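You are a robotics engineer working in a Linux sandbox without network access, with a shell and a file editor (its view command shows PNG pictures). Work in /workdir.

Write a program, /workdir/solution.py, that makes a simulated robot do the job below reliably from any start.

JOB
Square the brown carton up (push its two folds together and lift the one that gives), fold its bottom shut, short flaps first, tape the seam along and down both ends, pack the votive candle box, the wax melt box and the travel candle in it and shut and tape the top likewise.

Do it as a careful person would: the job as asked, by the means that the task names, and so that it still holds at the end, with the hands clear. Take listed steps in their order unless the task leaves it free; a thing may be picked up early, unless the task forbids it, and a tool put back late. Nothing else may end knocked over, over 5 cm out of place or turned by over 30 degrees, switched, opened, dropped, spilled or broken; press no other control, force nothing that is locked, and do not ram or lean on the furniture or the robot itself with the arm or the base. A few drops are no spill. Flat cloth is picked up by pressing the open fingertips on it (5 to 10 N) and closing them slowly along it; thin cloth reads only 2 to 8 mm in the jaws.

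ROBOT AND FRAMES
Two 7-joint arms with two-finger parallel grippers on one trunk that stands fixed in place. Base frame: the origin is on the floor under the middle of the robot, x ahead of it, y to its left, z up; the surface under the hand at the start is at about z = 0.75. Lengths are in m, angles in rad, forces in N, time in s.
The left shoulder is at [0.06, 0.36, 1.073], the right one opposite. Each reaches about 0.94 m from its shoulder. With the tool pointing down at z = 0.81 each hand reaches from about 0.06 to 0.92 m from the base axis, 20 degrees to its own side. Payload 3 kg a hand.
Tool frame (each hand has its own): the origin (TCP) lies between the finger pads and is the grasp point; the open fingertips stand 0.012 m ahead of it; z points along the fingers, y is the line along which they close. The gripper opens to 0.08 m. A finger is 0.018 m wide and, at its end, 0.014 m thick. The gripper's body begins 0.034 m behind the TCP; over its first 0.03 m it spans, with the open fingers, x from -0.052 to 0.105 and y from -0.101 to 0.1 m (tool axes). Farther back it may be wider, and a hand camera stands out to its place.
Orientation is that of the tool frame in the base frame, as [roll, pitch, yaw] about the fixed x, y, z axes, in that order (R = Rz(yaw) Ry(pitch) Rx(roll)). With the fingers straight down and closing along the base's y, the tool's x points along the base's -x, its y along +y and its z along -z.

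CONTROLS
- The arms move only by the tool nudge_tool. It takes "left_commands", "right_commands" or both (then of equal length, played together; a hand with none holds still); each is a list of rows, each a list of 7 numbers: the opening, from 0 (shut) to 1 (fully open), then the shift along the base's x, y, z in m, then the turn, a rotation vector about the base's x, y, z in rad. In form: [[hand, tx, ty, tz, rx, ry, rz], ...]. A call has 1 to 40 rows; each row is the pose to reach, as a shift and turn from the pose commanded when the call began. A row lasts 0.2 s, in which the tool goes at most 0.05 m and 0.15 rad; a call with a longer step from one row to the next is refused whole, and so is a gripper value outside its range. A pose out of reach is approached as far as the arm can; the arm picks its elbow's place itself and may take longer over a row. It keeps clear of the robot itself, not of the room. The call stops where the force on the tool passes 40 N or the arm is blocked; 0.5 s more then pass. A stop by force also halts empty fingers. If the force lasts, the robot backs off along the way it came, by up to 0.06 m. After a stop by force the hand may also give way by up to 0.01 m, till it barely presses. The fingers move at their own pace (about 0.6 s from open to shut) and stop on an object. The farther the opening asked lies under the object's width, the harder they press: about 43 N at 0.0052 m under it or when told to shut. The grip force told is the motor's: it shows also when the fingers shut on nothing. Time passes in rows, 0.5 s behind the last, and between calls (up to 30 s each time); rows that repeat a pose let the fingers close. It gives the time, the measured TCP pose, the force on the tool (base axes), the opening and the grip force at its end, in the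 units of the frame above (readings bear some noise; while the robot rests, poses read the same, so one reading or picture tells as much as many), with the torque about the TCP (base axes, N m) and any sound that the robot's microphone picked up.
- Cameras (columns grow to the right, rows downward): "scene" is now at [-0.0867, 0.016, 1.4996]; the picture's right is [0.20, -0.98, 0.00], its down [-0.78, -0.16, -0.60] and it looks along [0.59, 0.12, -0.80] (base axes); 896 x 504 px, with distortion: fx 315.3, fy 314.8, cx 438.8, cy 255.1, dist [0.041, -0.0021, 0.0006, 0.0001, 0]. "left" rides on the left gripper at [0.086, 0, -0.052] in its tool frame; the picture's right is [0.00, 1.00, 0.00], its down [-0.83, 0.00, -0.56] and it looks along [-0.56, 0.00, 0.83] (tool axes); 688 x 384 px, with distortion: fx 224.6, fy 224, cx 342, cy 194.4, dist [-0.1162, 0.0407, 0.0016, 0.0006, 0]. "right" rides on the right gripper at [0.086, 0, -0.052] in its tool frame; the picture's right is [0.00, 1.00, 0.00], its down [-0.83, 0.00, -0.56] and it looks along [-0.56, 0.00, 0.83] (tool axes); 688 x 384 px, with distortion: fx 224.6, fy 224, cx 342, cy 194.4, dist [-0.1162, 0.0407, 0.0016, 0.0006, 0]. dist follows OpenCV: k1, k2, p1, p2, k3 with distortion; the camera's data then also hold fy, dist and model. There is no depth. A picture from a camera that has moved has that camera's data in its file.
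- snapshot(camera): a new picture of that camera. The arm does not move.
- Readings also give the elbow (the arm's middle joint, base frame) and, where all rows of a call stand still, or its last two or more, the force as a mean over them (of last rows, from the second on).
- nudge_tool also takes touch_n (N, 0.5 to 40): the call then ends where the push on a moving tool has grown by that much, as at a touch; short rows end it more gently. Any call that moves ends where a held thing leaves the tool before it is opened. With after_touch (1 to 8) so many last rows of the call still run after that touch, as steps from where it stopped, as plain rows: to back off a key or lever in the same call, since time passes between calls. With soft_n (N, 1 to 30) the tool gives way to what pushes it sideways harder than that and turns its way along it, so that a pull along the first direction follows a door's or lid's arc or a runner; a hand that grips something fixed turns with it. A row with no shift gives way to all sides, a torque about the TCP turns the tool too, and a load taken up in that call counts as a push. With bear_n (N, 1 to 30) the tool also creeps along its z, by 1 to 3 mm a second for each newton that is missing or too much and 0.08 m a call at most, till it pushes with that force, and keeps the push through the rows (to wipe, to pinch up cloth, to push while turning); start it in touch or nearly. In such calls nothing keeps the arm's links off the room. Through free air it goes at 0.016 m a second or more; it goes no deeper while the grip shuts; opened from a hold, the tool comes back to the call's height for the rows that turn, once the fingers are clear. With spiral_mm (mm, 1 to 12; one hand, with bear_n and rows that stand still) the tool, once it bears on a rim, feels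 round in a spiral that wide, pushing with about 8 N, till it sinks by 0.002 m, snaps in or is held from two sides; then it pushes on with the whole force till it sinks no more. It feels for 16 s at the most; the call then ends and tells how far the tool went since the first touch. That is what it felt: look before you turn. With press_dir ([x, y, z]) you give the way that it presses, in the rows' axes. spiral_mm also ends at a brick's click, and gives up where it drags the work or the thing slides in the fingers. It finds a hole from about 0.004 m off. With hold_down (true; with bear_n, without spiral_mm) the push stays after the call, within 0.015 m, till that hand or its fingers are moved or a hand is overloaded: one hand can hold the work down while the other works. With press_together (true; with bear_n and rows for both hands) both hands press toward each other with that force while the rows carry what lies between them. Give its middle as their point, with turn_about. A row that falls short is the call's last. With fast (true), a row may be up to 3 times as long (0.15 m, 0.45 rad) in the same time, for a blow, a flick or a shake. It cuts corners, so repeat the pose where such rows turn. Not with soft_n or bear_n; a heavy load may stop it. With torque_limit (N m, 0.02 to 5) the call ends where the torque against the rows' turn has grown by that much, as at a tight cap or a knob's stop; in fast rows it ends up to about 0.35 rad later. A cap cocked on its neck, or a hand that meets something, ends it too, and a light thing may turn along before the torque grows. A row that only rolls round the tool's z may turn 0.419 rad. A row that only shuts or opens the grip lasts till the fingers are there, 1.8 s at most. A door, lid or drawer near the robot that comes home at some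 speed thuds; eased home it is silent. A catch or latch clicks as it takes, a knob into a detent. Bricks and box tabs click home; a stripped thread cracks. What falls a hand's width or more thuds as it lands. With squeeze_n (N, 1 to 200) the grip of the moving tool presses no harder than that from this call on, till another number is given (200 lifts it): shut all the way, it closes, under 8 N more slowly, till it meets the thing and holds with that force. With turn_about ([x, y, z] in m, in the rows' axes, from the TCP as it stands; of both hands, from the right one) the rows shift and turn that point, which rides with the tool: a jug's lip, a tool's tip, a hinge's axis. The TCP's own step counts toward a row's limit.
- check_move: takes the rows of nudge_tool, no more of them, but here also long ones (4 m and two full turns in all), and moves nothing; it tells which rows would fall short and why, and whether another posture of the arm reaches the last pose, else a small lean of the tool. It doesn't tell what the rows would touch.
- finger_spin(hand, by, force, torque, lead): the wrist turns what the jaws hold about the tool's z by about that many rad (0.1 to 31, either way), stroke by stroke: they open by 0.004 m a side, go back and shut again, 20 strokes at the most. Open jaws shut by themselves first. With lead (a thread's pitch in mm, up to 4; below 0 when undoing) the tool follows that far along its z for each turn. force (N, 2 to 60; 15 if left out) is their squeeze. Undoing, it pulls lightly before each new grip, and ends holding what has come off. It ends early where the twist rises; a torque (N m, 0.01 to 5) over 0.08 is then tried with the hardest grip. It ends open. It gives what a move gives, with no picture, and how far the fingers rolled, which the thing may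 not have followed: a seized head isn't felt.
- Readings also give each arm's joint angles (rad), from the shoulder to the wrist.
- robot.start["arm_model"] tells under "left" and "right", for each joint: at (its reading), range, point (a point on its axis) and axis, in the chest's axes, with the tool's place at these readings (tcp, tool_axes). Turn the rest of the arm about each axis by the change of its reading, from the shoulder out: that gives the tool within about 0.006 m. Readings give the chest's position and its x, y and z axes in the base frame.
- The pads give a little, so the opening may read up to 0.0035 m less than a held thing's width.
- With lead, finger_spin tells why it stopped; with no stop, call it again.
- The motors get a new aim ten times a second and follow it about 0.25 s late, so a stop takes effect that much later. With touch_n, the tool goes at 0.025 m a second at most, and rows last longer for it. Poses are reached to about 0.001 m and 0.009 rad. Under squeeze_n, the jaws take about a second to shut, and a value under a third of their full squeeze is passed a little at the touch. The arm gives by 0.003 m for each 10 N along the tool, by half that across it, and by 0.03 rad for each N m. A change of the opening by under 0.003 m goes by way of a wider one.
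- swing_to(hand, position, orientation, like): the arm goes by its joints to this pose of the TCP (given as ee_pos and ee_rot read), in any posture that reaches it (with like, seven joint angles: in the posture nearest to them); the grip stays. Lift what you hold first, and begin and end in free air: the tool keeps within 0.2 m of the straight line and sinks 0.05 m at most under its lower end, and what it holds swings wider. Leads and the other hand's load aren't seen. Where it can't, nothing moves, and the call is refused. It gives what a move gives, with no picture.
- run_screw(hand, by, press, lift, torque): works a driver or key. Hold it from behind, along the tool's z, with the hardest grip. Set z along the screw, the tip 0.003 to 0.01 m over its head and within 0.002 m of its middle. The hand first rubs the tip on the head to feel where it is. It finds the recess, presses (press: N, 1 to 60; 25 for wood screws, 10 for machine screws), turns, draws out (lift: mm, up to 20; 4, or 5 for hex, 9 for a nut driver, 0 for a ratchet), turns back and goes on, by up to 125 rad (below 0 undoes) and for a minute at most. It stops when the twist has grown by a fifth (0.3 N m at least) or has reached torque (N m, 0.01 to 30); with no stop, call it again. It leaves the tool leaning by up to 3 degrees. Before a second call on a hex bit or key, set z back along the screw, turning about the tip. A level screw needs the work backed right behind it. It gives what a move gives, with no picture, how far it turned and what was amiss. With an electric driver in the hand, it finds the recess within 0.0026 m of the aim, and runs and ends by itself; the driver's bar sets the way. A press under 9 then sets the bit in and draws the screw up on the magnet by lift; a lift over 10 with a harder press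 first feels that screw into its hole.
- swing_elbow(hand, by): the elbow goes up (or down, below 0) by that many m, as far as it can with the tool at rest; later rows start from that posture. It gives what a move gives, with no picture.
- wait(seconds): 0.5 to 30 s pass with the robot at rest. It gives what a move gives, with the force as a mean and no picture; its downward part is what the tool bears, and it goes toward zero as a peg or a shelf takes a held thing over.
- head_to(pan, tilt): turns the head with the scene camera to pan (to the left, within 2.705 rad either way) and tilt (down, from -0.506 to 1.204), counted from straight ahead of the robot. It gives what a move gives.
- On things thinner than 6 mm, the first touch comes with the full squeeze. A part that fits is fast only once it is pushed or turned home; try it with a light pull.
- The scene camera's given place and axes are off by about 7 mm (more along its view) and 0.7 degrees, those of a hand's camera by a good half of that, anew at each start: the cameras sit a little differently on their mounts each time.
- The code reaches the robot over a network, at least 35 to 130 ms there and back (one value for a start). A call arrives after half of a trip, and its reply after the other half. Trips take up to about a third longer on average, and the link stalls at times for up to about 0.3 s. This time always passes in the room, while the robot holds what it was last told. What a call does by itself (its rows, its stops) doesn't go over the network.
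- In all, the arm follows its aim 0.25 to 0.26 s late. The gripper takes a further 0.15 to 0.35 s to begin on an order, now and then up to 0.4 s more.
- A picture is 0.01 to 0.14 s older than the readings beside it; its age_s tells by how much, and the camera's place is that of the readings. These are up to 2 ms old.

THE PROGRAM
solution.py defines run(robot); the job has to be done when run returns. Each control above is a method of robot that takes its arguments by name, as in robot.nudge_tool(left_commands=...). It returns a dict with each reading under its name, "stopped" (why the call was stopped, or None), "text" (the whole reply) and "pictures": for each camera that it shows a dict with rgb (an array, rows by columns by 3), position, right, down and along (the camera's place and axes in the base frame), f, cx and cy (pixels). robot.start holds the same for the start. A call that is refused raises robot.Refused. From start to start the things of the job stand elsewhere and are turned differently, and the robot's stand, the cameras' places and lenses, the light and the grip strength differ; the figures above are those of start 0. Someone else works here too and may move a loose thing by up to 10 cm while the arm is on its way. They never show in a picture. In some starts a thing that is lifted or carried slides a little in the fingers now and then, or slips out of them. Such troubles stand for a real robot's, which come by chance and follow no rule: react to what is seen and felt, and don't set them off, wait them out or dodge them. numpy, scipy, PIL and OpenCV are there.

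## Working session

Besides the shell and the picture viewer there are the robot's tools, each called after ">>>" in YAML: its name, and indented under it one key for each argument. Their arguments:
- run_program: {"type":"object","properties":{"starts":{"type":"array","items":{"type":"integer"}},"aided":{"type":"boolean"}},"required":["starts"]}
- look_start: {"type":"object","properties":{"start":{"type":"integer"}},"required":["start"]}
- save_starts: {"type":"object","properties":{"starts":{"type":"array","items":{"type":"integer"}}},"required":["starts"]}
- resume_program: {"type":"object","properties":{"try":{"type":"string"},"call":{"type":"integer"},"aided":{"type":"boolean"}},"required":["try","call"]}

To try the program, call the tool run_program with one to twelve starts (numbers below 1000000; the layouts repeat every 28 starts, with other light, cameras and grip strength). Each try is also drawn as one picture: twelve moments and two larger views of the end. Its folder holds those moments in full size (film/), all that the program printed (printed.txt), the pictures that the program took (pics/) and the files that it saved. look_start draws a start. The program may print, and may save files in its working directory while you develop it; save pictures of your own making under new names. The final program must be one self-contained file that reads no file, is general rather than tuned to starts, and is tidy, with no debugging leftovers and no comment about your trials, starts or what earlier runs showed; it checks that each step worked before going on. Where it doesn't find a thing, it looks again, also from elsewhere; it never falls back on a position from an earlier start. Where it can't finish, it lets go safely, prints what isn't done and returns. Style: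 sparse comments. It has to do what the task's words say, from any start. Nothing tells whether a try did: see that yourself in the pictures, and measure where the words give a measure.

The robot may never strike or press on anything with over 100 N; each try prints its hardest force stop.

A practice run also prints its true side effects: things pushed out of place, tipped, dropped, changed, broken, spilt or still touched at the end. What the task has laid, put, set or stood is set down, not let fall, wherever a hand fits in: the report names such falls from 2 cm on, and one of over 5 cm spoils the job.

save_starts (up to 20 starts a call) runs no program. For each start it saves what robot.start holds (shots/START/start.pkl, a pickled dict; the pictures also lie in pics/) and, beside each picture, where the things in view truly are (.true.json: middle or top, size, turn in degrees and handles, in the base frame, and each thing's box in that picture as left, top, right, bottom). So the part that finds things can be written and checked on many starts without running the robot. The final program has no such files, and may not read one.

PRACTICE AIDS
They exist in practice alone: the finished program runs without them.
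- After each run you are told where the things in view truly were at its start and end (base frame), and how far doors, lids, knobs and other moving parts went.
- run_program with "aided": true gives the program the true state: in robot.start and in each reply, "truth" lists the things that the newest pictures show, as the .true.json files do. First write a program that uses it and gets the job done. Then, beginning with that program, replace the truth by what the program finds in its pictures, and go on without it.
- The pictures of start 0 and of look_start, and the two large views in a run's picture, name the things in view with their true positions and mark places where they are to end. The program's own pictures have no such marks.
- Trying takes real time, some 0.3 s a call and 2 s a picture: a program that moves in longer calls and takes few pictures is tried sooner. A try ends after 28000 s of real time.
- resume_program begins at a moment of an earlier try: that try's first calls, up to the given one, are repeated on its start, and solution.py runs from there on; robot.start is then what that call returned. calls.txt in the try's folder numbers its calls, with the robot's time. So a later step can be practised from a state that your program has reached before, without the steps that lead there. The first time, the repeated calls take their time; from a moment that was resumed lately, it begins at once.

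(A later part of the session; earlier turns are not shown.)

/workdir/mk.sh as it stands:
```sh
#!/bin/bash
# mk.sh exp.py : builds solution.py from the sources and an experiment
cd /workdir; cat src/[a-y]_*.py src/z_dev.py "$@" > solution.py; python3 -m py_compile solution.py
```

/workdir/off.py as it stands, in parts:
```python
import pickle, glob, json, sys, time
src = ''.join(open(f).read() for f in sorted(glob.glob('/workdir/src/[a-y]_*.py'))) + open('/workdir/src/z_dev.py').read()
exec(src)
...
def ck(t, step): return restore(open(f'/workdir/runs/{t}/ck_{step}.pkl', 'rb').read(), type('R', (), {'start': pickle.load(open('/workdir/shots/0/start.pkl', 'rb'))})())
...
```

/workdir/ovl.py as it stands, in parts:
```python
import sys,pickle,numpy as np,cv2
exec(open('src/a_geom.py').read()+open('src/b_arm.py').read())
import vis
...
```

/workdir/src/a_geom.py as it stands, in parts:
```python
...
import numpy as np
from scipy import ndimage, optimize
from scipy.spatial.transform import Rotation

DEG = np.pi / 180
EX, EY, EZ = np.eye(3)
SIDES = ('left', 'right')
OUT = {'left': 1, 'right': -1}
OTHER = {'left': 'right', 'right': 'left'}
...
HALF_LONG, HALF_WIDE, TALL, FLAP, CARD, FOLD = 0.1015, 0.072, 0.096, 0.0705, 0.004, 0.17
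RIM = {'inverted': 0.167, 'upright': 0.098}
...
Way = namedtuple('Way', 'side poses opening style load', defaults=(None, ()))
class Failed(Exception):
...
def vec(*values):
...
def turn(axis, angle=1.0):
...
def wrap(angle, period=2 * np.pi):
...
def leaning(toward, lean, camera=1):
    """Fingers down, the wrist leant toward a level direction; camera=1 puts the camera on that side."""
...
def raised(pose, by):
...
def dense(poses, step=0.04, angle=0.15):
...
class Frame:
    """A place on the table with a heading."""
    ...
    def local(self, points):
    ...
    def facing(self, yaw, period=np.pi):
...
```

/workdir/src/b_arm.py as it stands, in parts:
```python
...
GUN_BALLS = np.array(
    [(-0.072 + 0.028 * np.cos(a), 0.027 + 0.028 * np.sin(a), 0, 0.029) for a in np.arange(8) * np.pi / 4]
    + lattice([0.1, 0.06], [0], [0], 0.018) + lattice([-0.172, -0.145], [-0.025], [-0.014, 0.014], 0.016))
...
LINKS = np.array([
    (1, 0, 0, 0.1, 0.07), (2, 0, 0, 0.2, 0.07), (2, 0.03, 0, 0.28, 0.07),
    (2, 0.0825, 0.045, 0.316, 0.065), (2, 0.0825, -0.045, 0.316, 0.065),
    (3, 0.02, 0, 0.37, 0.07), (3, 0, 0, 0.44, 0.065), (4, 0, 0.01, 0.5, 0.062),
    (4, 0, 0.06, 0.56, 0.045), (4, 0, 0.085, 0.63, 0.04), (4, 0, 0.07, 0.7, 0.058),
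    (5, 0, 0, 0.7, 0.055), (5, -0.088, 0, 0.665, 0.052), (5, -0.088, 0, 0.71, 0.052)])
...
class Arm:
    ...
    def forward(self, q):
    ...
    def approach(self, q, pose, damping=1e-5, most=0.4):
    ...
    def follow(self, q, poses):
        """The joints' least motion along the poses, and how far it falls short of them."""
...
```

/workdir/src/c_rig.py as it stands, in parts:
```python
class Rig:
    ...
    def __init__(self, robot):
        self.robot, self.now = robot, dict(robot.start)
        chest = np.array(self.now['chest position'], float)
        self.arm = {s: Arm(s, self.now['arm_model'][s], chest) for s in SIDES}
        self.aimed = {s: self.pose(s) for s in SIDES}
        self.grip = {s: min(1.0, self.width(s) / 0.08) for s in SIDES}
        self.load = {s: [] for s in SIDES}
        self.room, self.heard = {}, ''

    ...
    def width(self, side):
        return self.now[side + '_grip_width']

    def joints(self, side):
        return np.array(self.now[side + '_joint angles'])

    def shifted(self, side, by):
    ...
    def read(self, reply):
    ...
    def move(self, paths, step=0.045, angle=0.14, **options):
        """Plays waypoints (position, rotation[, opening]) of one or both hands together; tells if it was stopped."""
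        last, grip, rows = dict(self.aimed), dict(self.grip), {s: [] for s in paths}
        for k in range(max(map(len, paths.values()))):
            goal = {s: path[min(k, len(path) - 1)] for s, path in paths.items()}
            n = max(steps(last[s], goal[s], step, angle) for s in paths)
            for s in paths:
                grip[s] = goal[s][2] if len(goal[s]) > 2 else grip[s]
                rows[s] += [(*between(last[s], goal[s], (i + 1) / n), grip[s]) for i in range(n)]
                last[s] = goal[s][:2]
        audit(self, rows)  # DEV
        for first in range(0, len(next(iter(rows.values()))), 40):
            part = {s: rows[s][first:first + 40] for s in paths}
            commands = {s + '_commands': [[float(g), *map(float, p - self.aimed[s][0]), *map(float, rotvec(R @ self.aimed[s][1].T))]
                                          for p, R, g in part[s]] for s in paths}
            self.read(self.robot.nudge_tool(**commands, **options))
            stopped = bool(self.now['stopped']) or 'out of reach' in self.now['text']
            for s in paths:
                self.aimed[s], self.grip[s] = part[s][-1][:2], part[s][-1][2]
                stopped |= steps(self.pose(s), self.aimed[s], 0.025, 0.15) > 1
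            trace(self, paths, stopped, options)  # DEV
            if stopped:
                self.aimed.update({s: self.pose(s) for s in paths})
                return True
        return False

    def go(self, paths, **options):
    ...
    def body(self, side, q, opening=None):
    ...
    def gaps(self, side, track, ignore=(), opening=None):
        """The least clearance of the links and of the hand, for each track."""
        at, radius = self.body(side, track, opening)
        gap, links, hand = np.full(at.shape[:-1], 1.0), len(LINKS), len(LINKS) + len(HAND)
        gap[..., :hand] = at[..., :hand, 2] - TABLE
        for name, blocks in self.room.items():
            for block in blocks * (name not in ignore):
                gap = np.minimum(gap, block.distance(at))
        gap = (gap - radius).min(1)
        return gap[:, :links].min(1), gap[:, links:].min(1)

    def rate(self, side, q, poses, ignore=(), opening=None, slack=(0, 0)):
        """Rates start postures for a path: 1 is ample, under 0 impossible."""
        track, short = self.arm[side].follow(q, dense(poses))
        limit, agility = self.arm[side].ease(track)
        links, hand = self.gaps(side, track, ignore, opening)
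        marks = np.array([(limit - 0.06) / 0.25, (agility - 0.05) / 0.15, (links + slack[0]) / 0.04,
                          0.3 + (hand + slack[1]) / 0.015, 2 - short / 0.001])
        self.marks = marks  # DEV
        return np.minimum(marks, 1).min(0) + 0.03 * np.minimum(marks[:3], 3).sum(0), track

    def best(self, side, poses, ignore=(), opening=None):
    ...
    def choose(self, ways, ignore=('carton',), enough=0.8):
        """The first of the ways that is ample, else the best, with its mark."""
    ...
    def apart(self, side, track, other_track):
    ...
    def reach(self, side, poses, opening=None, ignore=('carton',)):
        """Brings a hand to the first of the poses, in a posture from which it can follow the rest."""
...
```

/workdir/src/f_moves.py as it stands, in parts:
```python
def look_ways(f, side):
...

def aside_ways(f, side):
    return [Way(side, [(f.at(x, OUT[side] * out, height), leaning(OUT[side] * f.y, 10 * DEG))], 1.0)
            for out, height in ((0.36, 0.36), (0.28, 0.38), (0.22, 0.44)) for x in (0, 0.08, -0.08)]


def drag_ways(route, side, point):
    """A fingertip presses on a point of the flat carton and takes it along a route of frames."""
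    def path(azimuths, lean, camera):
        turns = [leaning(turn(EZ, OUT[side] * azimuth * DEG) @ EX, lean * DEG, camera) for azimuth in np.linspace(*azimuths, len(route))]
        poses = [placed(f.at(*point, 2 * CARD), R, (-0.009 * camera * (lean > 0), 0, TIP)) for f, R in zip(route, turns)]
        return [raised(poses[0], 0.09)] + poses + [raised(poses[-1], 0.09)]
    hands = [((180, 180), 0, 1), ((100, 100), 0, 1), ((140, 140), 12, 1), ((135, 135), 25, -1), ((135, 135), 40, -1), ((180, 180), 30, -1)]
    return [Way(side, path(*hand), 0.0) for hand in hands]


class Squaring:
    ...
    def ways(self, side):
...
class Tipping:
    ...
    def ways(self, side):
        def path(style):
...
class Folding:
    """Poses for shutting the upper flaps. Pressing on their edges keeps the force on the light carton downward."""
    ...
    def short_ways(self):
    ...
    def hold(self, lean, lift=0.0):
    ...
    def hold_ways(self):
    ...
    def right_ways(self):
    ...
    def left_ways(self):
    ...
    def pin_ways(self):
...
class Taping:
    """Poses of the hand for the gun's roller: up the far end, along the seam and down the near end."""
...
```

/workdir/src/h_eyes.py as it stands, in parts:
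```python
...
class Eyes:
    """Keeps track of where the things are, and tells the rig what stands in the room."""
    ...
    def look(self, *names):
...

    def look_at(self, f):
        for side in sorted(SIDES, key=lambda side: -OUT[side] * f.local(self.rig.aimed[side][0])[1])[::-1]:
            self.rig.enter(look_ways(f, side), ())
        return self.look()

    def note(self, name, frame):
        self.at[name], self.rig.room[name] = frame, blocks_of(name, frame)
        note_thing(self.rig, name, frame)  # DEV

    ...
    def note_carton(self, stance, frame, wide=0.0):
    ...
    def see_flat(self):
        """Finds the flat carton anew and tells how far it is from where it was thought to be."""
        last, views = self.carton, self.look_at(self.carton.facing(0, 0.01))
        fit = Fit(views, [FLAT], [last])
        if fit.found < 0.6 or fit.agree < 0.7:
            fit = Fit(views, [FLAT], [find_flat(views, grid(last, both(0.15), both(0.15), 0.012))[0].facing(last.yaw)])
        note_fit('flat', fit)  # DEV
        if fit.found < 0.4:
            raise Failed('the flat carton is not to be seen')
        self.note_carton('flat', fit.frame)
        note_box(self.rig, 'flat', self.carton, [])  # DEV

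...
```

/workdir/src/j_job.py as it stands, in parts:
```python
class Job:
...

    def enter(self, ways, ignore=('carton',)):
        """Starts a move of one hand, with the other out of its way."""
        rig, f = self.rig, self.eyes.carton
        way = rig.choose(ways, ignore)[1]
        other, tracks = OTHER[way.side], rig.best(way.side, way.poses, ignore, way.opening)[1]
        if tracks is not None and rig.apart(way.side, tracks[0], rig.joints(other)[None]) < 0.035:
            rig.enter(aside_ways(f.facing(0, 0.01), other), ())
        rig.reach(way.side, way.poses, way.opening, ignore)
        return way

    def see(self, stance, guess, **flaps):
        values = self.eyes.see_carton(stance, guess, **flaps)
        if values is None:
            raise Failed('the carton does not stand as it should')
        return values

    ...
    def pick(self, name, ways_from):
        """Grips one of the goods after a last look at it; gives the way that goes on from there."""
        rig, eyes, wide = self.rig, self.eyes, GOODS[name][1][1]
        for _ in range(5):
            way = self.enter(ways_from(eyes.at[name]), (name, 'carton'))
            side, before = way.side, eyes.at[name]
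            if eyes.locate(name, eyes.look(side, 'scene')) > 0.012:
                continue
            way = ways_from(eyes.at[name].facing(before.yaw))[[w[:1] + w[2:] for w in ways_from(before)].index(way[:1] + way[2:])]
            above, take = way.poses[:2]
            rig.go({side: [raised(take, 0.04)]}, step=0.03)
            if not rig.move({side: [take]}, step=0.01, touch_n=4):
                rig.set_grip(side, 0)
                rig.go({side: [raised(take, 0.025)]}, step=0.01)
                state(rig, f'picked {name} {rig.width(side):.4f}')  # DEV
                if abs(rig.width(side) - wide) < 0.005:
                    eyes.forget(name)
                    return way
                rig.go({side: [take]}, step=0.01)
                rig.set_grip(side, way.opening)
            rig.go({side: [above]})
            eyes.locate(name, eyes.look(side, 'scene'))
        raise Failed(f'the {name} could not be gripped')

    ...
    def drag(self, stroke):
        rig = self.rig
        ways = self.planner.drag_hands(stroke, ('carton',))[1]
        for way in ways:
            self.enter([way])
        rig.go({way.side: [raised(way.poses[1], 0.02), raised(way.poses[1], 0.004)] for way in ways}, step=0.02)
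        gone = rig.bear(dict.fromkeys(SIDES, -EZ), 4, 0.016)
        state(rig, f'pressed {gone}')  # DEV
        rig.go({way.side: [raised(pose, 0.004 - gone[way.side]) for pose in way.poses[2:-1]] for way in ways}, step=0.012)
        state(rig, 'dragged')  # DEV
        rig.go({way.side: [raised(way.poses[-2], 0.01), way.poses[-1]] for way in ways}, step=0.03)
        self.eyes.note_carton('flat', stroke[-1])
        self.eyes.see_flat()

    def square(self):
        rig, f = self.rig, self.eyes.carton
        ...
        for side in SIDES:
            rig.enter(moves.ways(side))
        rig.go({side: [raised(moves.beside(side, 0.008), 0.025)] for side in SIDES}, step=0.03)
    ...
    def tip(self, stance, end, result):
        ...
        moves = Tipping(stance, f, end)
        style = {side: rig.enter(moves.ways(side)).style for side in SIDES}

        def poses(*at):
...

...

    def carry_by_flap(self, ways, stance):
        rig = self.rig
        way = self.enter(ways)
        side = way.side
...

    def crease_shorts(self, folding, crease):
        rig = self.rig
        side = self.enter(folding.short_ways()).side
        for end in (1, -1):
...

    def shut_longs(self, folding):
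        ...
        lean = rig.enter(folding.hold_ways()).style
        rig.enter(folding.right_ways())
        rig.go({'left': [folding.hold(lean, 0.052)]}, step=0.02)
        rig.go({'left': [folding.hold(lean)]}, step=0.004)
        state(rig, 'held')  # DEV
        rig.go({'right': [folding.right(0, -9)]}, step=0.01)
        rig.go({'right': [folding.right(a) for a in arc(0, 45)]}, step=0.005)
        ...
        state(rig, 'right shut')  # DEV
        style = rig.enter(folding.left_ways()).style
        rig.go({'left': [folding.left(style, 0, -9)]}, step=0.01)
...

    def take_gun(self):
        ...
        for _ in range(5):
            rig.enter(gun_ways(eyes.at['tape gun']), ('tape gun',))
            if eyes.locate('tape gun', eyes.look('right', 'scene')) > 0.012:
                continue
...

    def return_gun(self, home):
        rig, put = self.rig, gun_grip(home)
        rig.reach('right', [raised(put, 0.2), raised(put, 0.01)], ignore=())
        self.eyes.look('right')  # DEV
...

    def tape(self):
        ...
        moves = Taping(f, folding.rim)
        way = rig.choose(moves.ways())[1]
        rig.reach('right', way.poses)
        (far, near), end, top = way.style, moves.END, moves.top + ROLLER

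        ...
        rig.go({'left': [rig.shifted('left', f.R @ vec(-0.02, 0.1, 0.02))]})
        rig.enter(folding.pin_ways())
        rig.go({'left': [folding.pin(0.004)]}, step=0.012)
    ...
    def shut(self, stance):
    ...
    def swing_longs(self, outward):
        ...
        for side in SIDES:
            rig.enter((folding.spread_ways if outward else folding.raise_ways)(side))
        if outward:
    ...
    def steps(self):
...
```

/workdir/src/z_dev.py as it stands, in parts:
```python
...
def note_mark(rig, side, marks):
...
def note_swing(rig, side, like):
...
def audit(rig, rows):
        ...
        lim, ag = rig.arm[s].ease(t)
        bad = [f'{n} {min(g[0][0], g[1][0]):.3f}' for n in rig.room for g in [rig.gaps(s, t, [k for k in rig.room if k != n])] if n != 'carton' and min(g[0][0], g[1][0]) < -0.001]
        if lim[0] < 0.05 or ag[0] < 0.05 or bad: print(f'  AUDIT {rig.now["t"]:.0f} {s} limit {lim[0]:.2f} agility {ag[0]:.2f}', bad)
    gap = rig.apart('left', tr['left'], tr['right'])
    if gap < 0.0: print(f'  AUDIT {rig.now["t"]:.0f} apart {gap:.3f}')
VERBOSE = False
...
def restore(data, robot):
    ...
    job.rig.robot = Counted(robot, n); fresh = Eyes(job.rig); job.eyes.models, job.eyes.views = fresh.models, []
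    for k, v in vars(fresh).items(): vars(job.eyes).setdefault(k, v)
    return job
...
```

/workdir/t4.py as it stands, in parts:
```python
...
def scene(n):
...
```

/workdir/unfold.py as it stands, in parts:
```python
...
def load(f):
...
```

View /workdir/v/a.png

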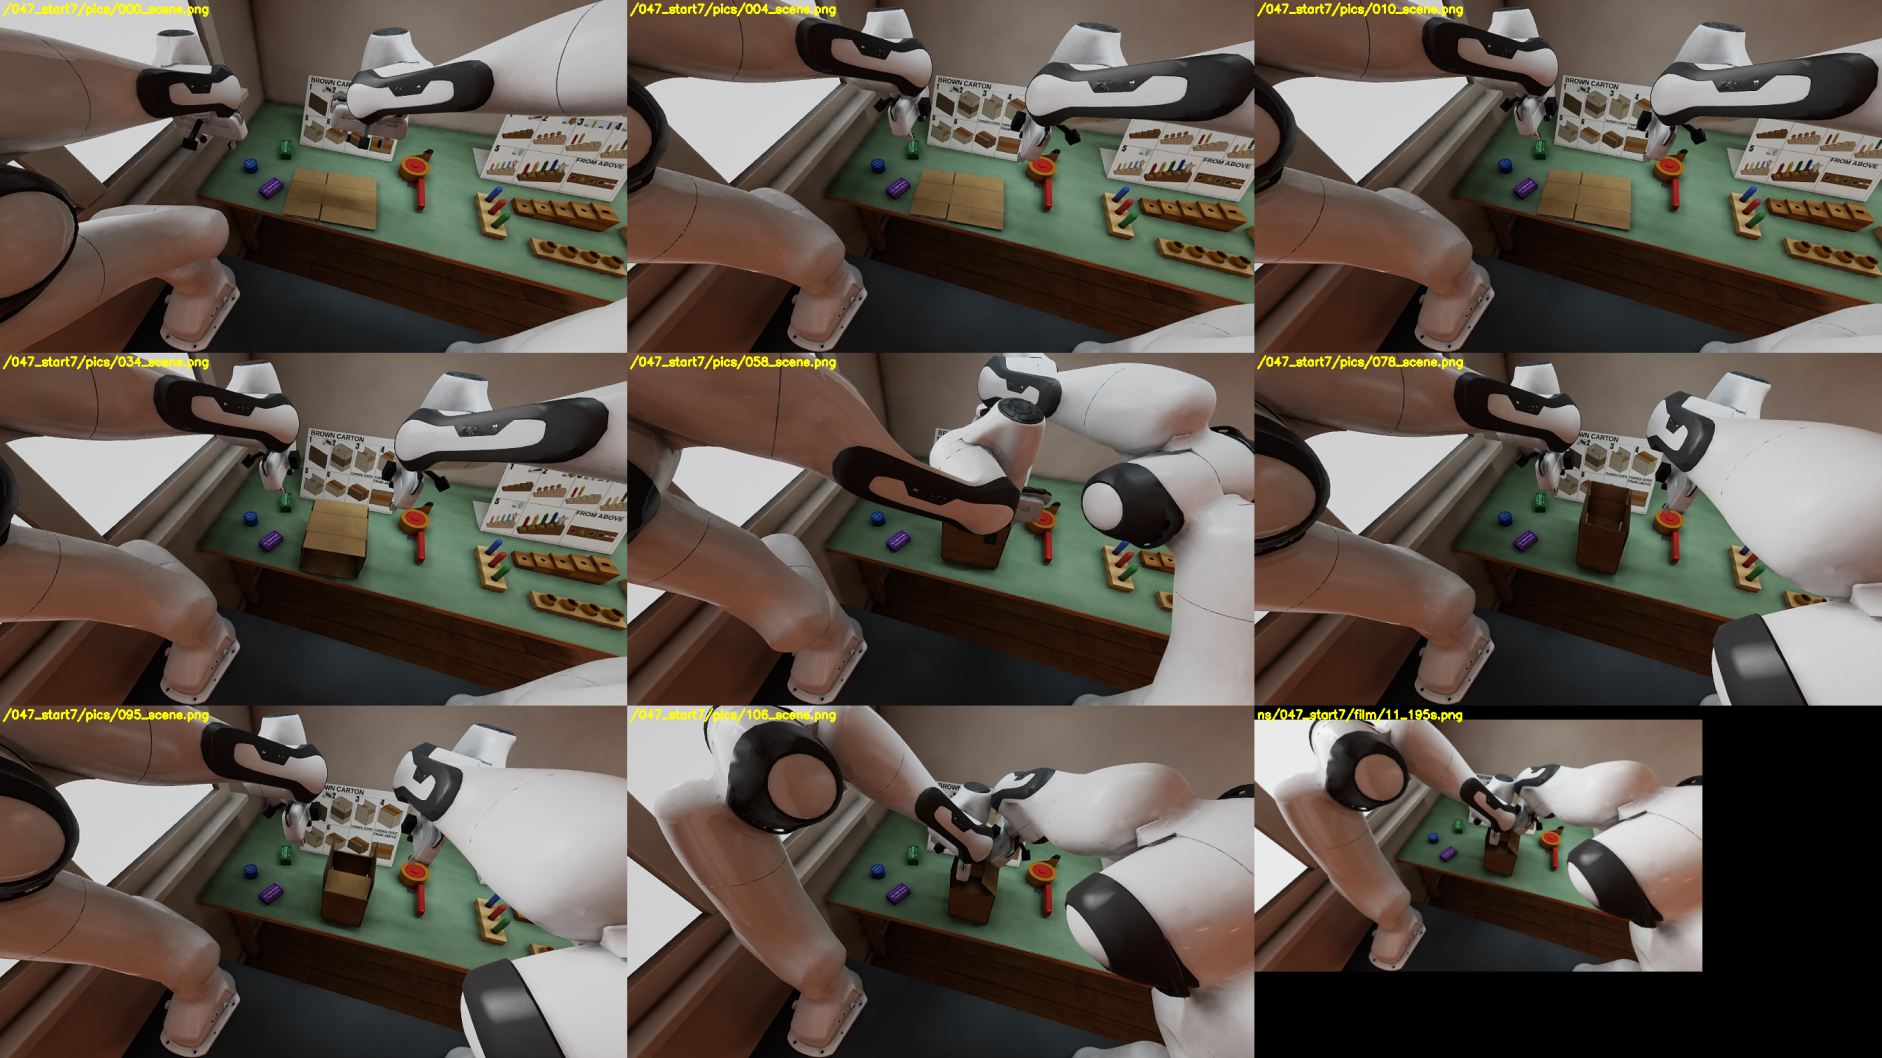

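```bash
cd /workdir && python3 - <<'E'
s=open('src/c_rig.py').read()
a=s.index("    def enter(self, ways"); 
s=s[:a]+'''    def apart(self, side, tracks):
        """How near the arm comes to the other one, as that stands, on each track."""
        at, radius = self.body(side, tracks)
        return (Cloud(*self.body(OTHER[side], self.joints(OTHER[side]))).distance(at) - radius).min((-2, -1))

    def enter(self, ways, ignore=('carton',), beside=False):
        """Chooses among the ways and brings the hand to its beginning; unless it is to work beside it, the other hand makes room."""
        if beside:
            other = OTHER[ways[0].side]
            at, radius = (part[:len(LINKS)] for part in self.body(other, self.joints(other)))
            self.room['arm'] = [Cloud(np.vstack([at, at + EZ * 0.04]), np.tile(radius, 2) - 0.01)]
        way = self.choose(ways, ignore)[1]
        marks, tracks = self.best(way.side, way.poses, ignore, way.opening)
        note_mark(self, way.side, marks)  # DEV
        self.room.pop('arm', None)
        if marks[0] < 0:
            raise Failed(f'the {way.side} hand cannot reach its place')
        tracks = tracks[marks > max(0, marks[0] - 0.25)][:8]
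        if beside or self.apart(way.side, tracks[0]) > 0.025:
            if self.glide(way, ignore, marks[0], beside) or self.swing_over(way, tracks):
                return way
        if not beside:
            self.make_room(OTHER[way.side], Cloud(*self.body(way.side, tracks[0, ::3])))
            if self.glide(way, ignore, marks[0], beside) or self.swing_over(way, tracks):
                return way
        raise Failed(f'there is no clear way for the {way.side} arm')

    def make_room(self, side, cloud):
        self.room['move'] = [cloud]
        way = self.choose([Way(side, [(vec(x, OUT[side] * y, z), leaning(OUT[side] * EY, 10 * DEG))], self.grip[side], None, self.load[side])
                           for y, z in ((0.36, 1.12), (0.46, 1.12), (0.27, 1.18), (0.6, 1.15), (0.15, 1.2)) for x in (0.42, 0.32, 0.52)], ())[1]
        del self.room['move']
        self.enter([way], (), beside=True)

    def leeway(self, side, *postures):
        """By how much links and hand may come nearer to the room than usual, as they do at the ends of a way."""
        return np.maximum(0, 0.012 - np.min([np.ravel(self.gaps(side, q[None, None])) for q in postures], 0))

    def glide(self, way, ignore, wanted, beside):
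        """Goes to the beginning of a way in straight lines, if that ends in a good posture."""
        side, here, goal, now = way.side, self.aimed[way.side], way.poses[0][:2], self.joints(way.side)
        top = max(here[0][2], goal[0][2])
        for route in [[goal]] + [[raised(here, z - here[0][2]), raised(goal, z - goal[0][2]), goal] for z in top + vec(0, 0.08, 0.16)]:
            track = self.arm[side].follow(now[None], dense([here] + route))[0]
            slack, spacing = self.leeway(side, now, track[0, -1]), self.apart(side, track[0, :, None])
            if (self.rate(side, now[None], [here] + route, slack=slack)[0][0] > 0 and (np.ravel(self.gaps(side, track)) + slack).min() > 0.008
                    and spacing.min() > min(0.02, spacing[0] - 0.003, max(0.0, spacing[-1] - 0.003))):
                mark, onward = self.rate(side, track[:, -1], way.poses, ignore, way.opening)
                if mark[0] > min(0.85, wanted - 0.15) and self.wrist_gap(side, onward) > (0.008 if beside else 0.02):
                    self.go({side: [(*pose, way.opening) for pose in route]})
                    return True
        return False

    def wrist_gap(self, side, track):
        at, radius = self.body(side, track)
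        other = (part[:len(LINKS)] for part in self.body(OTHER[side], self.joints(OTHER[side])))
        return (Cloud(*other).distance(at) - radius)[..., :len(LINKS)].min()

    def swing_over(self, way, tracks):
        """Goes to the beginning of a way by the joints, straight or through one posture between, from and to free air."""
        side, here, goal, now = way.side, self.aimed[way.side], way.poses[0][:2], self.joints(way.side)
        rng, limits, slack = np.random.default_rng(0), self.arm[side].limits, self.leeway(side, now, tracks[0, 0])
        for detours in (0, 60):
            for first in tracks[:8 if detours == 0 else 3, 0]:
                for up, down in ((0, 0), (0.1, 0), (0, 0.1), (0.1, 0.1), (0.2, 0.1), (0.2, 0.2)):
                    (rise, rising), (fall, falling) = (self.rate(side, q[None], [pose, raised(pose, by)], slack=slack)
                                                       for q, pose, by in ((now, here, up), (first, goal, down)))
                    if (up and min(rise[0], self.apart(side, rising[0]) + 0.003) < 0) or (down and min(fall[0], self.apart(side, falling[0]) + 0.003) < 0):
                        continue
                    a, b = rising[0, -1], falling[0, -1]
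                    vias = np.clip((a + b) / 2 + rng.normal(0, 1, (detours + 1, 7)) * np.linspace(0, 0.7, detours + 1)[:, None], *(limits + [0.2, -0.2]).T)
                    swings = np.concatenate([np.linspace(a, vias, 14), np.linspace(vias, b, 14)]).transpose(1, 0, 2)
                    clear = np.flatnonzero(np.min([*self.gaps(side, swings), self.apart(side, swings)], 0) > 0.015)
                    if len(clear):
                        if up or way.opening != self.grip[side]:
                            self.go({side: [(*raised(here, up), way.opening)]})
                        if clear[0]:
                            self.swing(side, vias[clear[0]])
                        self.swing(side, b, raised(goal, down))
                        self.go({side: [goal]})
                        return True
        return False

    def swing(self, side, like, pose=None, halvings=3):
        """Swings to a posture; in parts, if the tool would stray from the straight line."""
        p, R = self.arm[side].forward(np.linspace(self.joints(side), like, 12))[:2]
        pose = pose or (p[-1], R[-1])
        if not halvings or (np.abs(p - np.linspace(p[0], p[-1], 12)).max() < 0.12 and p[:, 2].min() > min(p[0, 2], p[-1, 2]) - 0.03):
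            try:
                self.read(self.robot.swing_to(hand=side, position=pose[0].tolist(), like=like.tolist(),
                                              orientation=Rotation.from_matrix(pose[1]).as_euler('xyz').tolist()))
                self.aimed[side] = self.pose(side)
                note_swing(self, side, like)  # DEV
                if self.now['stopped']:
                    raise Failed('a swing was stopped')
                return
            except self.robot.Refused:
                print('  swing refused', halvings)  # DEV
                if not halvings:
                    raise Failed(f'the {side} arm cannot swing to its place')
        self.swing(side, (self.joints(side) + like) / 2, None, halvings - 1)
        self.swing(side, like, pose, halvings - 1)
'''
s=s.replace("""                          0.3 + (hand + slack[1]) / 0.015, 2 - short / 0.001])""","""                          0.3 + (hand + slack[1]) / 0.015, 2 - short / 0.001, 1.5 - 0.45 * np.abs(track[..., 2]).max(1)])""")
open('src/c_rig.py','w').write(s)
s=open('src/a_geom.py').read()
s+='''

class Cloud:
    """An obstacle made of balls."""

    def __init__(self, at, radius):
        self.at, self.radius = at.reshape(-1, 3), np.broadcast_to(radius, at.shape[:-1]).ravel()

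    def distance(self, points):
        return (cdist(points.reshape(-1, 3), self.at) - self.radius).min(1).reshape(points.shape[:-1])
'''
s=s.replace("from scipy import ndimage, optimize\n","from scipy import ndimage\nfrom scipy.spatial.distance import cdist\n")
open('src/a_geom.py','w').write(s)
s=open('src/f_moves.py').read()
a=s.index("def aside_ways"); b=s.index("def drag_ways")
s=s[:a]+s[b:]
open('src/f_moves.py','w').write(s)
s=open('src/h_eyes.py').read()
a=s.index("    def look_at"); b=s.index("    def note(")
s=s[:a]+'''    def look_at(self, f):
        f = Frame(*f.o[:2], np.clip(wrap(f.yaw, np.pi / 2), -0.3, 0.3))
        first, second = sorted(SIDES, key=lambda side: OUT[side] * f.local(self.rig.aimed[side][0])[1])
        self.rig.enter(look_ways(f, first), ())
        self.rig.enter(look_ways(f, second), (), beside=True)
        return self.look()

'''+s[b:]
s=s.replace("self.look_at(self.carton.facing(0, 0.01))","self.look_at(self.carton)")
open('src/h_eyes.py','w').write(s)
s=open('src/j_job.py').read()
a=s.index("    def enter(self"); b=s.index("    def see(self")
s=s[:a]+s[b:]
s=s.replace("way = self.enter(ways_from","way = rig.enter(ways_from").replace("            self.enter([way])","            rig.enter([way], beside=way is ways[1])")
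s=s.replace("            rig.enter(moves.ways(side))","            rig.enter(moves.ways(side), beside=side == 'right')").replace("rig.enter(moves.ways(side)).style","rig.enter(moves.ways(side), beside=side == 'right').style")
s=s.replace("way = self.enter(ways)","way = rig.enter(ways)").replace("self.enter(folding.short_ways())","rig.enter(folding.short_ways())")
s=s.replace("""        rig.enter(folding.right_ways())
        rig.go({'left': [folding.hold(lean, 0.052)]}, step=0.02)
        rig.go({'left': [folding.hold(lean)]}, step=0.004)
""","""        rig.go({'left': [folding.hold(lean, 0.052)]}, step=0.02)
        rig.go({'left': [folding.hold(lean)]}, step=0.004)
        rig.enter(folding.right_ways(), beside=True)
""")
s=s.replace("rig.enter(folding.left_ways())","rig.enter(folding.left_ways(), beside=True)").replace("('tape gun',))\n","('tape gun',), beside=True)\n")
s=s.replace("rig.reach('right', [raised(put, 0.2), raised(put, 0.01)], ignore=())","rig.enter([Way('right', [raised(put, 0.2), raised(put, 0.01)], 0.0, None, [GUN_BALLS])], (), beside=True)")
s=s.replace("""        way = rig.choose(moves.ways())[1]
        rig.reach('right', way.poses)
""","""        way = rig.choose(moves.ways())[1]
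        rig.enter([way], beside=True)
""")
s=s.replace("rig.enter(folding.pin_ways())","rig.enter(folding.pin_ways(), beside=True)").replace("else folding.raise_ways)(side))","else folding.raise_ways)(side), beside=side == 'right')")
open('src/j_job.py','w').write(s)
s=open('src/z_dev.py').read()
s=s.replace("""    gap = rig.apart('left', tr['left'], tr['right'])
""","""    (a, ra), (b, rb) = rig.body('left', tr['left']), rig.body('right', tr['right'])
    gap = (np.linalg.norm(a[..., :, None, :] - b[..., None, :, :], axis=-1) - ra[:, None] - rb).min()
""").replace("'LAKHS'","'LAKHSN'").replace("if n != 'carton' and","if n not in ('carton', 'tape gun') and")
open('src/z_dev.py','w').write(s)
E
grep -n "optimize\|\.reach(\|self.enter" src/*.py
```

```text
src/c_rig.py:164:        self.enter([way], (), beside=True)
```

```bash
cd /workdir && python3 - <<'E'
s=open('src/c_rig.py').read()
a=s.index("        if beside:\n            other = OTHER"); b=s.index("        if marks[0] < 0:\n            raise Failed(f'the {way.side}")
s=s[:a]+'''        if beside:
            other = OTHER[ways[0].side]
            at, radius = (part[:len(LINKS)] for part in self.body(other, self.joints(other)))
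            self.neighbour = Cloud(np.array([at, at + EZ * 0.04]), radius - 0.01)
        try:
            return self.reach(self.choose(ways, ignore)[1], ignore, beside)
        finally:
            self.neighbour = None

    def reach(self, way, ignore, beside):
        marks, tracks = self.best(way.side, way.poses, ignore, way.opening)
        note_mark(self, way.side, marks)  # DEV
'''+s[b:]
a=s.index("    def wrist_gap"); b=s.index("    def swing_over")
s=s[:a]+s[b:]
s=s.replace("self.wrist_gap(side, onward) > (0.008 if beside else 0.02)","(beside or self.apart(side, onward[0]) > 0.02)")
s=s.replace("self.room, self.heard = {}, ''","self.room, self.neighbour, self.heard = {}, None, ''")
s=s.replace("""        gap = (gap - radius).min(1)
""","""        if self.neighbour:
            gap[..., :links] = np.minimum(gap[..., :links], self.neighbour.distance(at[..., :links, :]))
        gap = (gap - radius).min(1)
""")
open('src/c_rig.py','w').write(s)
s=open('src/z_dev.py').read()
s=s.replace("    for k, v in vars(fresh).items()","    job.rig.neighbour = None\n    for k, v in vars(fresh).items()")
open('src/z_dev.py','w').write(s)
E
cat > sim.py <<'E'
"""A kinematic stand-in for the robot, to try out the way-finding offline."""
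from off import *
class Kin:
    class Refused(Exception): pass
    def __init__(s, rig): s.rig = rig; s.log = []; s.n = 0; s.start = {}
    def reply(s, side, q):
        p, R, _ = s.rig.arm[side].forward(q[None])
        return {side + '_ee_pos': p[0].tolist(), side + '_ee_rot': Rotation.from_matrix(R[0]).as_euler('xyz').tolist(), side + '_joint angles': q.tolist()}
    def nudge_tool(s, **a):
        out = {'text': '', 'stopped': None, 't': s.rig.now['t'] + 1}
        for side in SIDES:
            if side + '_commands' in a:
                p, R = s.rig.aimed[side]
                tr = s.rig.arm[side].follow(s.rig.joints(side)[None], [(p + r[1:4], turn(r[4:]) @ R) for r in a[side + '_commands']])[0]
                out.update(s.reply(side, tr[0, -1])); out[side + '_grip_width'] = a[side + '_commands'][-1][0] * 0.08
        s.log.append('n'); return out
    def swing_to(s, hand, position, orientation, like):
        s.log.append('S' + hand[0]); q = np.array(like)[None]
        for _ in range(3): q = s.rig.arm[hand].approach(q, (np.array(position), Rotation.from_euler('xyz', orientation).as_matrix()))[0]
        return {'text': '', 'stopped': None, 't': s.rig.now['t'] + 1, **s.reply(hand, q[0])}
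    def wait(s, seconds): return {'text': '', 'stopped': None}
E
cat > t6.py <<'E'
from sim import *
for t in ('047_start7','047_start25','047_start1'):
    job=ck(t,'shut1'); rig=job.rig; rig.robot=Kin(rig); t0=time.time()
    job.shut('inverted'); print(''.join(rig.robot.log), rig.joints('left'), rig.joints('right'), time.time()-t0)
job=ck('047_start1','tape1'); rig=job.rig; rig.robot=Kin(rig)
way=rig.choose(Taping(job.folding.f,job.folding.rim).ways())[1]; rig.enter([way],beside=True); print(''.join(rig.robot.log), rig.joints('right'))
E
OMP_NUM_THREADS=1 python3 t6.py | grep -v " L "
```

```text
  TEXT 181 ['']
  TEXT 182 ['']
  TEXT 183 ['']
  TEXT 184 ['']
  TEXT 185 ['']
  TEXT 186 ['']
  TEXT 187 ['']
  TEXT 188 ['']
  TEXT 189 ['']
  TEXT 190 ['']
  TEXT 191 ['']
  TEXT 192 ['']
  TEXT 193 ['']
  TEXT 194 ['']
  TEXT 195 ['']
  TEXT 196 ['']
  TEXT 197 ['']
  TEXT 198 ['']
  TEXT 199 ['']
  TEXT 200 ['']
nnnnSrnnnnnnnnnSlnnnnn [-0.7725 -1.2161  1.5719  2.5539  1.8582  0.9932 -1.118 ] [-1.3265  0.207   1.7466  2.2434  0.5311  0.7733 -1.5595] 1.8109931945800781
  TEXT 185 ['']
  TEXT 186 ['']
  TEXT 187 ['']
  TEXT 188 ['']
  TEXT 189 ['']
  TEXT 190 ['']
  TEXT 191 ['']
  TEXT 192 ['']
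  TEXT 193 ['']
  TEXT 194 ['']
  TEXT 195 ['']
  TEXT 196 ['']
  TEXT 197 ['']
  TEXT 198 ['']
  TEXT 199 ['']
  TEXT 200 ['']
  TEXT 201 ['']
  TEXT 202 ['']
  TEXT 203 ['']
  TEXT 204 ['']
  TEXT 205 ['']
nnnnSrnnnnnnnnnSlSlnnnnn [-0.7676 -1.2242  1.5706  2.5574  1.861   0.9991 -1.1141] [-1.2445  0.4203  1.6979  2.2678  0.2275  0.6985 -1.3498] 1.6873469352722168
  TEXT 204 ['']
  TEXT 205 ['']
  TEXT 206 ['']
  TEXT 207 ['']
  TEXT 208 ['']
  TEXT 209 ['']
  TEXT 210 ['']
  TEXT 211 ['']
  TEXT 212 ['']
  TEXT 213 ['']
  TEXT 214 ['']
  TEXT 215 ['']
  TEXT 216 ['']
  TEXT 217 ['']
  TEXT 218 ['']
  TEXT 219 ['']
  TEXT 220 ['']
  TEXT 221 ['']
  TEXT 222 ['']
  TEXT 223 ['']
  TEXT 224 ['']
nnnnSrnnnnnnnnnSlSlnnnnn [-0.8332 -1.252   1.5718  2.5274  1.8745  1.0449 -1.1463] [-1.1375  0.4057  1.5914  2.2114  0.2419  0.7092 -1.3582] 1.9731414318084717
  TEXT 263 ['']
  TEXT 264 ['']
  TEXT 265 ['']
nSrn [-0.4514  0.8702  1.1478  1.5858  1.078   0.8046  1.2446]
```

```bash
cd /workdir && sed -i "s/extra = \[l\[:150\] for l in rig.now\['text'\].split('\\\\n') if /extra = [l[:150] for l in rig.now['text'].split('\\\\n') if l and /" src/z_dev.py && cat > t6.py <<'E'
from sim import *
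job=ck('047_start7','shut1'); rig=job.rig; rig.robot=Kin(rig); fo=Folding(job.eyes.carton,RIM['inverted'])
for lean in (0,10):
  rig.enter([w for w in fo.hold_ways() if w.style==lean]); rig.go({'left':[fo.hold(lean)]}); print('left',rig.joints('left'))
  at, radius = (part[:len(LINKS)] for part in rig.body('left', rig.joints('left')))
  rig.neighbour = Cloud(np.array([at, at + EZ * 0.04]), radius - 0.01)
  w=fo.right_ways()[0]; m,tr=rig.best('right',w.poses,('carton',),w.opening)
  for k in np.argsort(tr[:,0,2])[::3]: print(m[k].round(2),tr[k,0].round(2),rig.marks[:,k].round(2))
  rig.neighbour=None
w=fo.left_ways()
for w in fo.left_ways():
  m,tr=rig.best('left',w.poses,('carton',),w.opening); print(w.style)
  for k in range(0,9,3): print(m[k].round(2),tr[k,0].round(2),rig.marks[:,k].round(2))
E
OMP_NUM_THREADS=1 python3 t6.py | grep -v " L "
```

```text
left [ 0.2936  0.1398  0.2774  2.319  -0.06    0.6891 -0.922 ]
-0.39 [ 1.74  1.44 -1.86  2.05  1.69  1.89 -1.86] [ 0.78  3.1  -0.49  9.47  1.99  0.66]
0.35 [ 1.44  0.13 -0.94  2.13  0.61  0.85 -1.49] [3.32 1.56 0.21 9.47 1.98 1.08]
0.54 [ 0.84  0.08 -0.33  2.13  0.51  0.81 -1.42] [3.26 2.08 0.38 9.47 1.98 1.35]
0.71 [ 0.3   0.08  0.22  2.14  0.46  0.79 -1.39] [3.23 1.81 0.55 9.47 1.98 1.35]
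1.03 [-0.28  0.11  0.81  2.15  0.38  0.77 -1.33] [3.14 1.63 0.86 9.47 1.99 1.1 ]
1.09 [-0.71  0.23  1.27  2.16  0.17  0.74 -1.19] [3.05 1.02 1.28 9.47 1.99 0.93]
1.04 [-0.84  0.42  1.43  2.16 -0.12  0.73 -0.99] [3.06 1.45 1.66 9.47 1.99 0.86]
0.12 [-1.3  -0.92  1.49  2.05  1.33  1.43 -1.83] [ 2.91  2.62 -0.04  9.47  1.99  0.71]
0.99 [-0.88  0.9   1.58  2.11 -0.76  0.92 -0.57] [2.37 2.3  2.13 9.47 1.99 0.79]
0.94 [-0.87  1.11  1.65  2.09 -0.96  1.06 -0.46] [1.56 2.37 2.13 9.47 1.99 0.76]
0.2 [-1.33 -0.37  1.75  2.1   0.88  1.   -1.65] [2.66 1.31 0.08 9.47 1.99 0.54]
0.23 [-1.4  -0.27  1.86  2.11  0.78  0.93 -1.59] [2.36 1.12 0.12 9.47 1.99 0.5 ]
left [ 0.2689  0.1348  0.308   2.355   0.1917  0.5666 -1.1217]
-0.42 [ 1.74  1.44 -1.86  2.05  1.69  1.89 -1.86] [ 0.78  3.1  -0.52  9.47  1.99  0.66]
0.78 [ 1.44  0.13 -0.94  2.13  0.61  0.85 -1.49] [3.32 1.56 0.62 9.47 1.98 1.08]
0.78 [ 0.84  0.08 -0.33  2.13  0.51  0.81 -1.42] [3.26 2.08 0.61 9.47 1.98 1.35]
0.79 [ 0.3   0.08  0.22  2.14  0.46  0.79 -1.39] [3.23 1.81 0.63 9.47 1.98 1.35]
0.92 [-0.28  0.11  0.81  2.15  0.38  0.77 -1.33] [3.14 1.63 0.76 9.47 1.99 1.1 ]
1.08 [-0.71  0.23  1.27  2.16  0.17  0.74 -1.19] [3.05 1.02 1.18 9.47 1.99 0.93]
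1.04 [-0.84  0.42  1.43  2.16 -0.12  0.73 -0.99] [3.06 1.45 1.57 9.47 1.99 0.86]
0.26 [-1.3  -0.92  1.49  2.05  1.33  1.43 -1.83] [2.91 2.62 0.09 9.47 1.99 0.71]
1.0 [-0.88  0.9   1.58  2.11 -0.76  0.92 -0.57] [2.37 2.3  2.53 9.47 1.99 0.79]
0.95 [-0.87  1.11  1.65  2.09 -0.96  1.06 -0.46] [1.56 2.37 2.53 9.47 1.99 0.76]
0.68 [-1.33 -0.37  1.75  2.1   0.88  1.   -1.65] [2.66 1.31 0.6  9.47 1.99 0.54]
0.63 [-1.4  -0.27  1.86  2.11  0.78  0.93 -1.59] [2.36 1.12 0.62 9.47 1.99 0.5 ]
(135, 30, -0.06)
1.0 [-0.7  -1.2   1.19  2.66  1.54  1.16 -1.13] [ 1.19  2.59  4.41 11.14  1.98  0.8 ]
0.95 [-0.53 -0.89  1.12  2.66  1.38  0.84 -1.1 ] [ 1.19  1.7   4.27 11.14  1.94  0.77]
-0.0 [ 0.31 -0.41  0.35  2.76  0.64  0.3  -0.65] [ 0.81 -0.11  3.53 11.14  1.82  1.29]
(120, 30, -0.06)
1.03 [-0.78 -1.18  1.16  2.63  1.56  1.32 -1.43] [ 1.27  2.9   4.54 11.14  1.98  0.81]
0.98 [-0.59 -0.85  1.08  2.64  1.38  0.98 -1.4 ] [ 1.27  1.97  4.35 11.14  1.94  0.79]
0.54 [ 0.3  -0.4   0.31  2.71  0.81  0.44 -1.07] [ 1.    0.41  3.56 11.14  1.5   1.33]
(135, 20, -0.055)
1.04 [-0.83 -1.26  1.2   2.54  1.4   1.34 -1.07] [ 1.48  3.05  4.59 12.38  1.98  0.81]
0.98 [-0.66 -0.91  1.16  2.56  1.18  1.01 -0.98] [ 1.56  2.25  4.44 12.38  1.95  0.78]
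0.79 [ 0.6  -0.35 -0.02  2.66  0.11  0.49 -0.26] [ 1.11  0.65  2.88 12.38  1.98  1.47]
(112, 25, -0.06)
1.04 [-0.82 -1.14  1.16  2.57  1.44  1.38 -1.52] [ 1.52  3.03  4.62 11.77  1.98  0.82]
1.01 [-0.7  -0.91  1.12  2.57  1.32  1.16 -1.49] [ 1.5   2.52  4.49 11.77  1.96  0.8 ]
0.92 [ 0.21 -0.38  0.36  2.65  0.7   0.59 -1.13] [ 1.19  0.77  3.75 11.77  1.91  1.29]
```

```bash
cd /workdir && ./rs.sh 047_start1 tape1; cat > dry.py <<'E'
"""The whole job on the kinematic stand-in, with vision and forces stubbed: finds planning faults."""
import off, sim, io, contextlib
from sim import *
from t4 import scene
G = vars(off)
def dry(n):
    rig, table, flat, at = scene(n); job = Job(rig.robot); job.rig = rig; rig.robot = K = Kin(rig); job.eyes = eyes = Eyes(rig)
    eyes.table, eyes.at = table, at; eyes.note_carton('flat', flat)
    eyes.survey = lambda: eyes.look_at(Frame(min(flat.o[0], 0.6), np.clip(flat.o[1], -0.3, 0.15), 0))
    eyes.look = lambda *a: []
    eyes.locate = lambda *a, **k: 0.0
    eyes.see_flat = lambda: eyes.look_at(eyes.carton)
    def see_carton(stance, guess, long=0.0, short=0.0):
        eyes.note_carton(stance, guess, HALF_WIDE - FLAP * np.sin(long * DEG)); eyes.look_at(guess); return np.array([0, long, long, short, short])
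    eyes.see_carton = see_carton
    if os.path.exists('stubs.py'): exec(open('stubs.py').read(), G, locals())
    try:
        for name, step in job.steps():
            K.log.append(f' {name}:'); out = io.StringIO()
            try:
                with contextlib.redirect_stdout(out): step()
            finally:
                for l in out.getvalue().split('\n'):
                    if l.startswith(('  ', 'site', 'flat', 'park')): print(f'   {name}', l[:150])
    except Failed as e:
        import traceback; print('   FAILED', name, e, *[f'{f.name}:{f.lineno}' for f in traceback.extract_tb(sys.exc_info()[2])][1:])
        pickle.dump((0, G['_freeze'](job, {}) if 0 else None), open('/tmp/x', 'wb')); return job
    print('   ok, swings', ''.join(K.log).count('S'))
    return job
import os
if __name__ == '__main__':
    for n in map(int, sys.argv[1:]):
        t = time.time(); print('layout', n, flush=True); dry(n); print(f'   {time.time() - t:.0f}s', flush=True)
E
cat > stubs.py <<'E'
def _stubs(job):
    rig, eyes = job.rig, job.eyes
    import sys
    def caller(k=2): return sys._getframe(k)
    def width(side):
        f = caller()
        if f.f_code.co_name == 'pick': return f.f_locals['wide']
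        return {'take_gun': 0.022, 'carry_by_flap': 0.003}.get(f.f_code.co_name, rig.now[side + '_grip_width'])
    rig.width = width
    def force(side):
        f = caller(); f = f.f_back if f.f_code.co_name == '<listcomp>' else f
        return OUT[side] * 8 * f.f_locals['f'].y if f.f_code.co_name == 'tip' else np.zeros(3)
    rig.force = force
    def bear(ways, force, most, give=0, rest=0):
        by = {'square': 0.003, 'tape': 0.004}.get(caller().f_code.co_name, 0.005)
        rig.go({s: [rig.shifted(s, w * by)] for s, w in ways.items()}); return dict.fromkeys(ways, by)
    rig.bear = bear
    read = rig.read
    def hearing(reply): read(reply); rig.heard += ' rip snap'
    rig.read = hearing
_stubs(job)
E
(OMP_NUM_THREADS=1 python3 dry.py 7 25 0 2 4 > v/dry0.txt 2>&1 &) ; (OMP_NUM_THREADS=1 python3 dry.py 1 5 6 8 9 > v/dry1.txt 2>&1 &)
```

```text
call 116
```

>>> resume_program:
  try: "047_start1"
  call: 116
  aided: true

```text
start 1: the program ran to its end; ended at 278 s after 16 calls; force stops 0; side effects: pa carton back bottom is still touched; pa carton front bottom is still touched; picture: runs/048_start1/film.png
truly, at the start (base frame, m): brown carton middle [0.488, 0.174, 0.752], turned -107.0 degrees; votive candle box middle [0.606, 0.507, 0.77], turned -119.0 degrees; brown carton inside top [0.448, 0.187, 0.823], turned -107.0 degrees; wax melt box middle [0.657, 0.397, 0.764], turned 9.0 degrees; travel candle middle [0.49, 0.347, 0.77], turned -142.0 degrees; brown carton back wall middle [0.446, 0.04, 0.761], turned to 178.0 degrees (shut 90.0, open 0.0); brown carton back bottom flap middle [0.366, 0.065, 0.761], turned to 0.0 degrees (shut 90.0, open 0.0); brown carton back top flap middle [0.526, 0.016, 0.761],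 turned to 0.0 degrees (shut 90.0, open 0.0); brown carton front bottom flap middle [0.408, 0.199, 0.752], turned to 0.0 degrees (shut 90.0, open 0.0); brown carton left bottom flap middle [0.42, 0.227, 0.758], turned to 0.0 degrees (shut 90.0, open 0.0); brown carton left wall middle [0.497, 0.203, 0.758], turned to 2.0 degrees (shut 90.0, open 0.0); brown carton front top flap middle [0.568, 0.149, 0.752], turned to 0.0 degrees (shut 90.0, open 0.0); brown carton left top flap middle [0.573, 0.179, 0.758], turned to 0.0 degrees (shut 90.0, open 0.0); red tape gun middle [0.541, -0.163, 0.779], turned -7.0 degrees
truly, at the end (base frame, m): brown carton middle [0.515, -0.027, 0.869], turned 2.0 degrees; votive candle box middle [0.606, 0.507, 0.77], turned -119.0 degrees; brown carton inside top [0.513, 0.045, 0.911], turned 2.0 degrees; wax melt box middle [0.657, 0.397, 0.764], turned 9.0 degrees; travel candle middle [0.49, 0.347, 0.77], turned -142.0 degrees; brown carton left bottom flap middle [0.45, 0.042, 0.913], turned to 90.0 degrees (shut 90.0, open 0.0); brown carton front bottom flap middle [0.514, 0.009, 0.917], turned to 90.3 degrees (shut 90.0, open 0.0); brown carton back bottom flap middle [0.518, 0.081, 0.917], turned to 90.3 degrees (shut 90.0, open 0.0); brown carton left wall middle [0.414, 0.042, 0.869], turned to 87.2 degrees (shut 90.0, open 0.0); brown carton back wall middle [0.517, 0.117, 0.869], turned to 92.8 degrees (shut 90.0, open 0.0); brown carton right bottom flap middle [0.582, 0.048, 0.913], turned to 90.0 degrees (shut 90.0, open 0.0); brown carton left top flap middle [0.414, 0.042, 0.789], turned to 0.0 degrees (shut 90.0, open 0.0); brown carton right wall middle [0.618, 0.048, 0.869], turned to 87.2 degrees (shut 90.0,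 open 0.0); brown carton back top flap middle [0.517, 0.115, 0.785], turned to 3.1 degrees (shut 90.0, open 0.0); brown carton right top flap middle [0.618, 0.048, 0.789], turned to 0.0 degrees (shut 90.0, open 0.0); red tape gun middle [0.538, -0.169, 0.779], turned -8.0 degrees
truly, parts that move: brown carton back wall turns from 90 (shut) to 0 (open) degrees: 178 at the start, 45 to 178 on the way, 92.8 at the end; brown carton back bottom flap turns from 90 (shut) to 0 (open) degrees: 0 at the start, -1.5 to 90.3 on the way, 90.3 at the end; brown carton back top flap turns from 90 (shut) to 0 (open) degrees: 0 at the start, -0.8 to 3.1 on the way, 3.1 at the end; brown carton front bottom flap turns from 90 (shut) to 0 (open) degrees: 0 at the start, -1.8 to 90.4 on the way, 90.3 at the end; brown carton left bottom flap turns from 90 (shut) to 0 (open) degrees: 0 at the start, 0 to 106.4 on the way, 90 at the end; brown carton left wall turns from 90 (shut) to 0 (open) degrees: 2 at the start, 2 to 135 on the way, 87.2 at the end; brown carton front top flap turns from 90 (shut) to 0 (open) degrees: 0 at the start, -1.1 to 1.2 on the way, -1.1 at the end; brown carton left top flap turns from 90 (shut) to 0 (open) degrees: 0 at the start, 0 to 0 on the way, 0 at the end
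== tape1 call 116 t 262
  TEXT 265 ['heard: thud']
272 behind (98, 38) L -4,-2,15 R -1,0,1 B= Tk3 sq87
Not done: a hand met nothing to press on
<lambda>:2004 go:2001 work:1849 tape:1736 bear:351 
== end call 132 t 278
```

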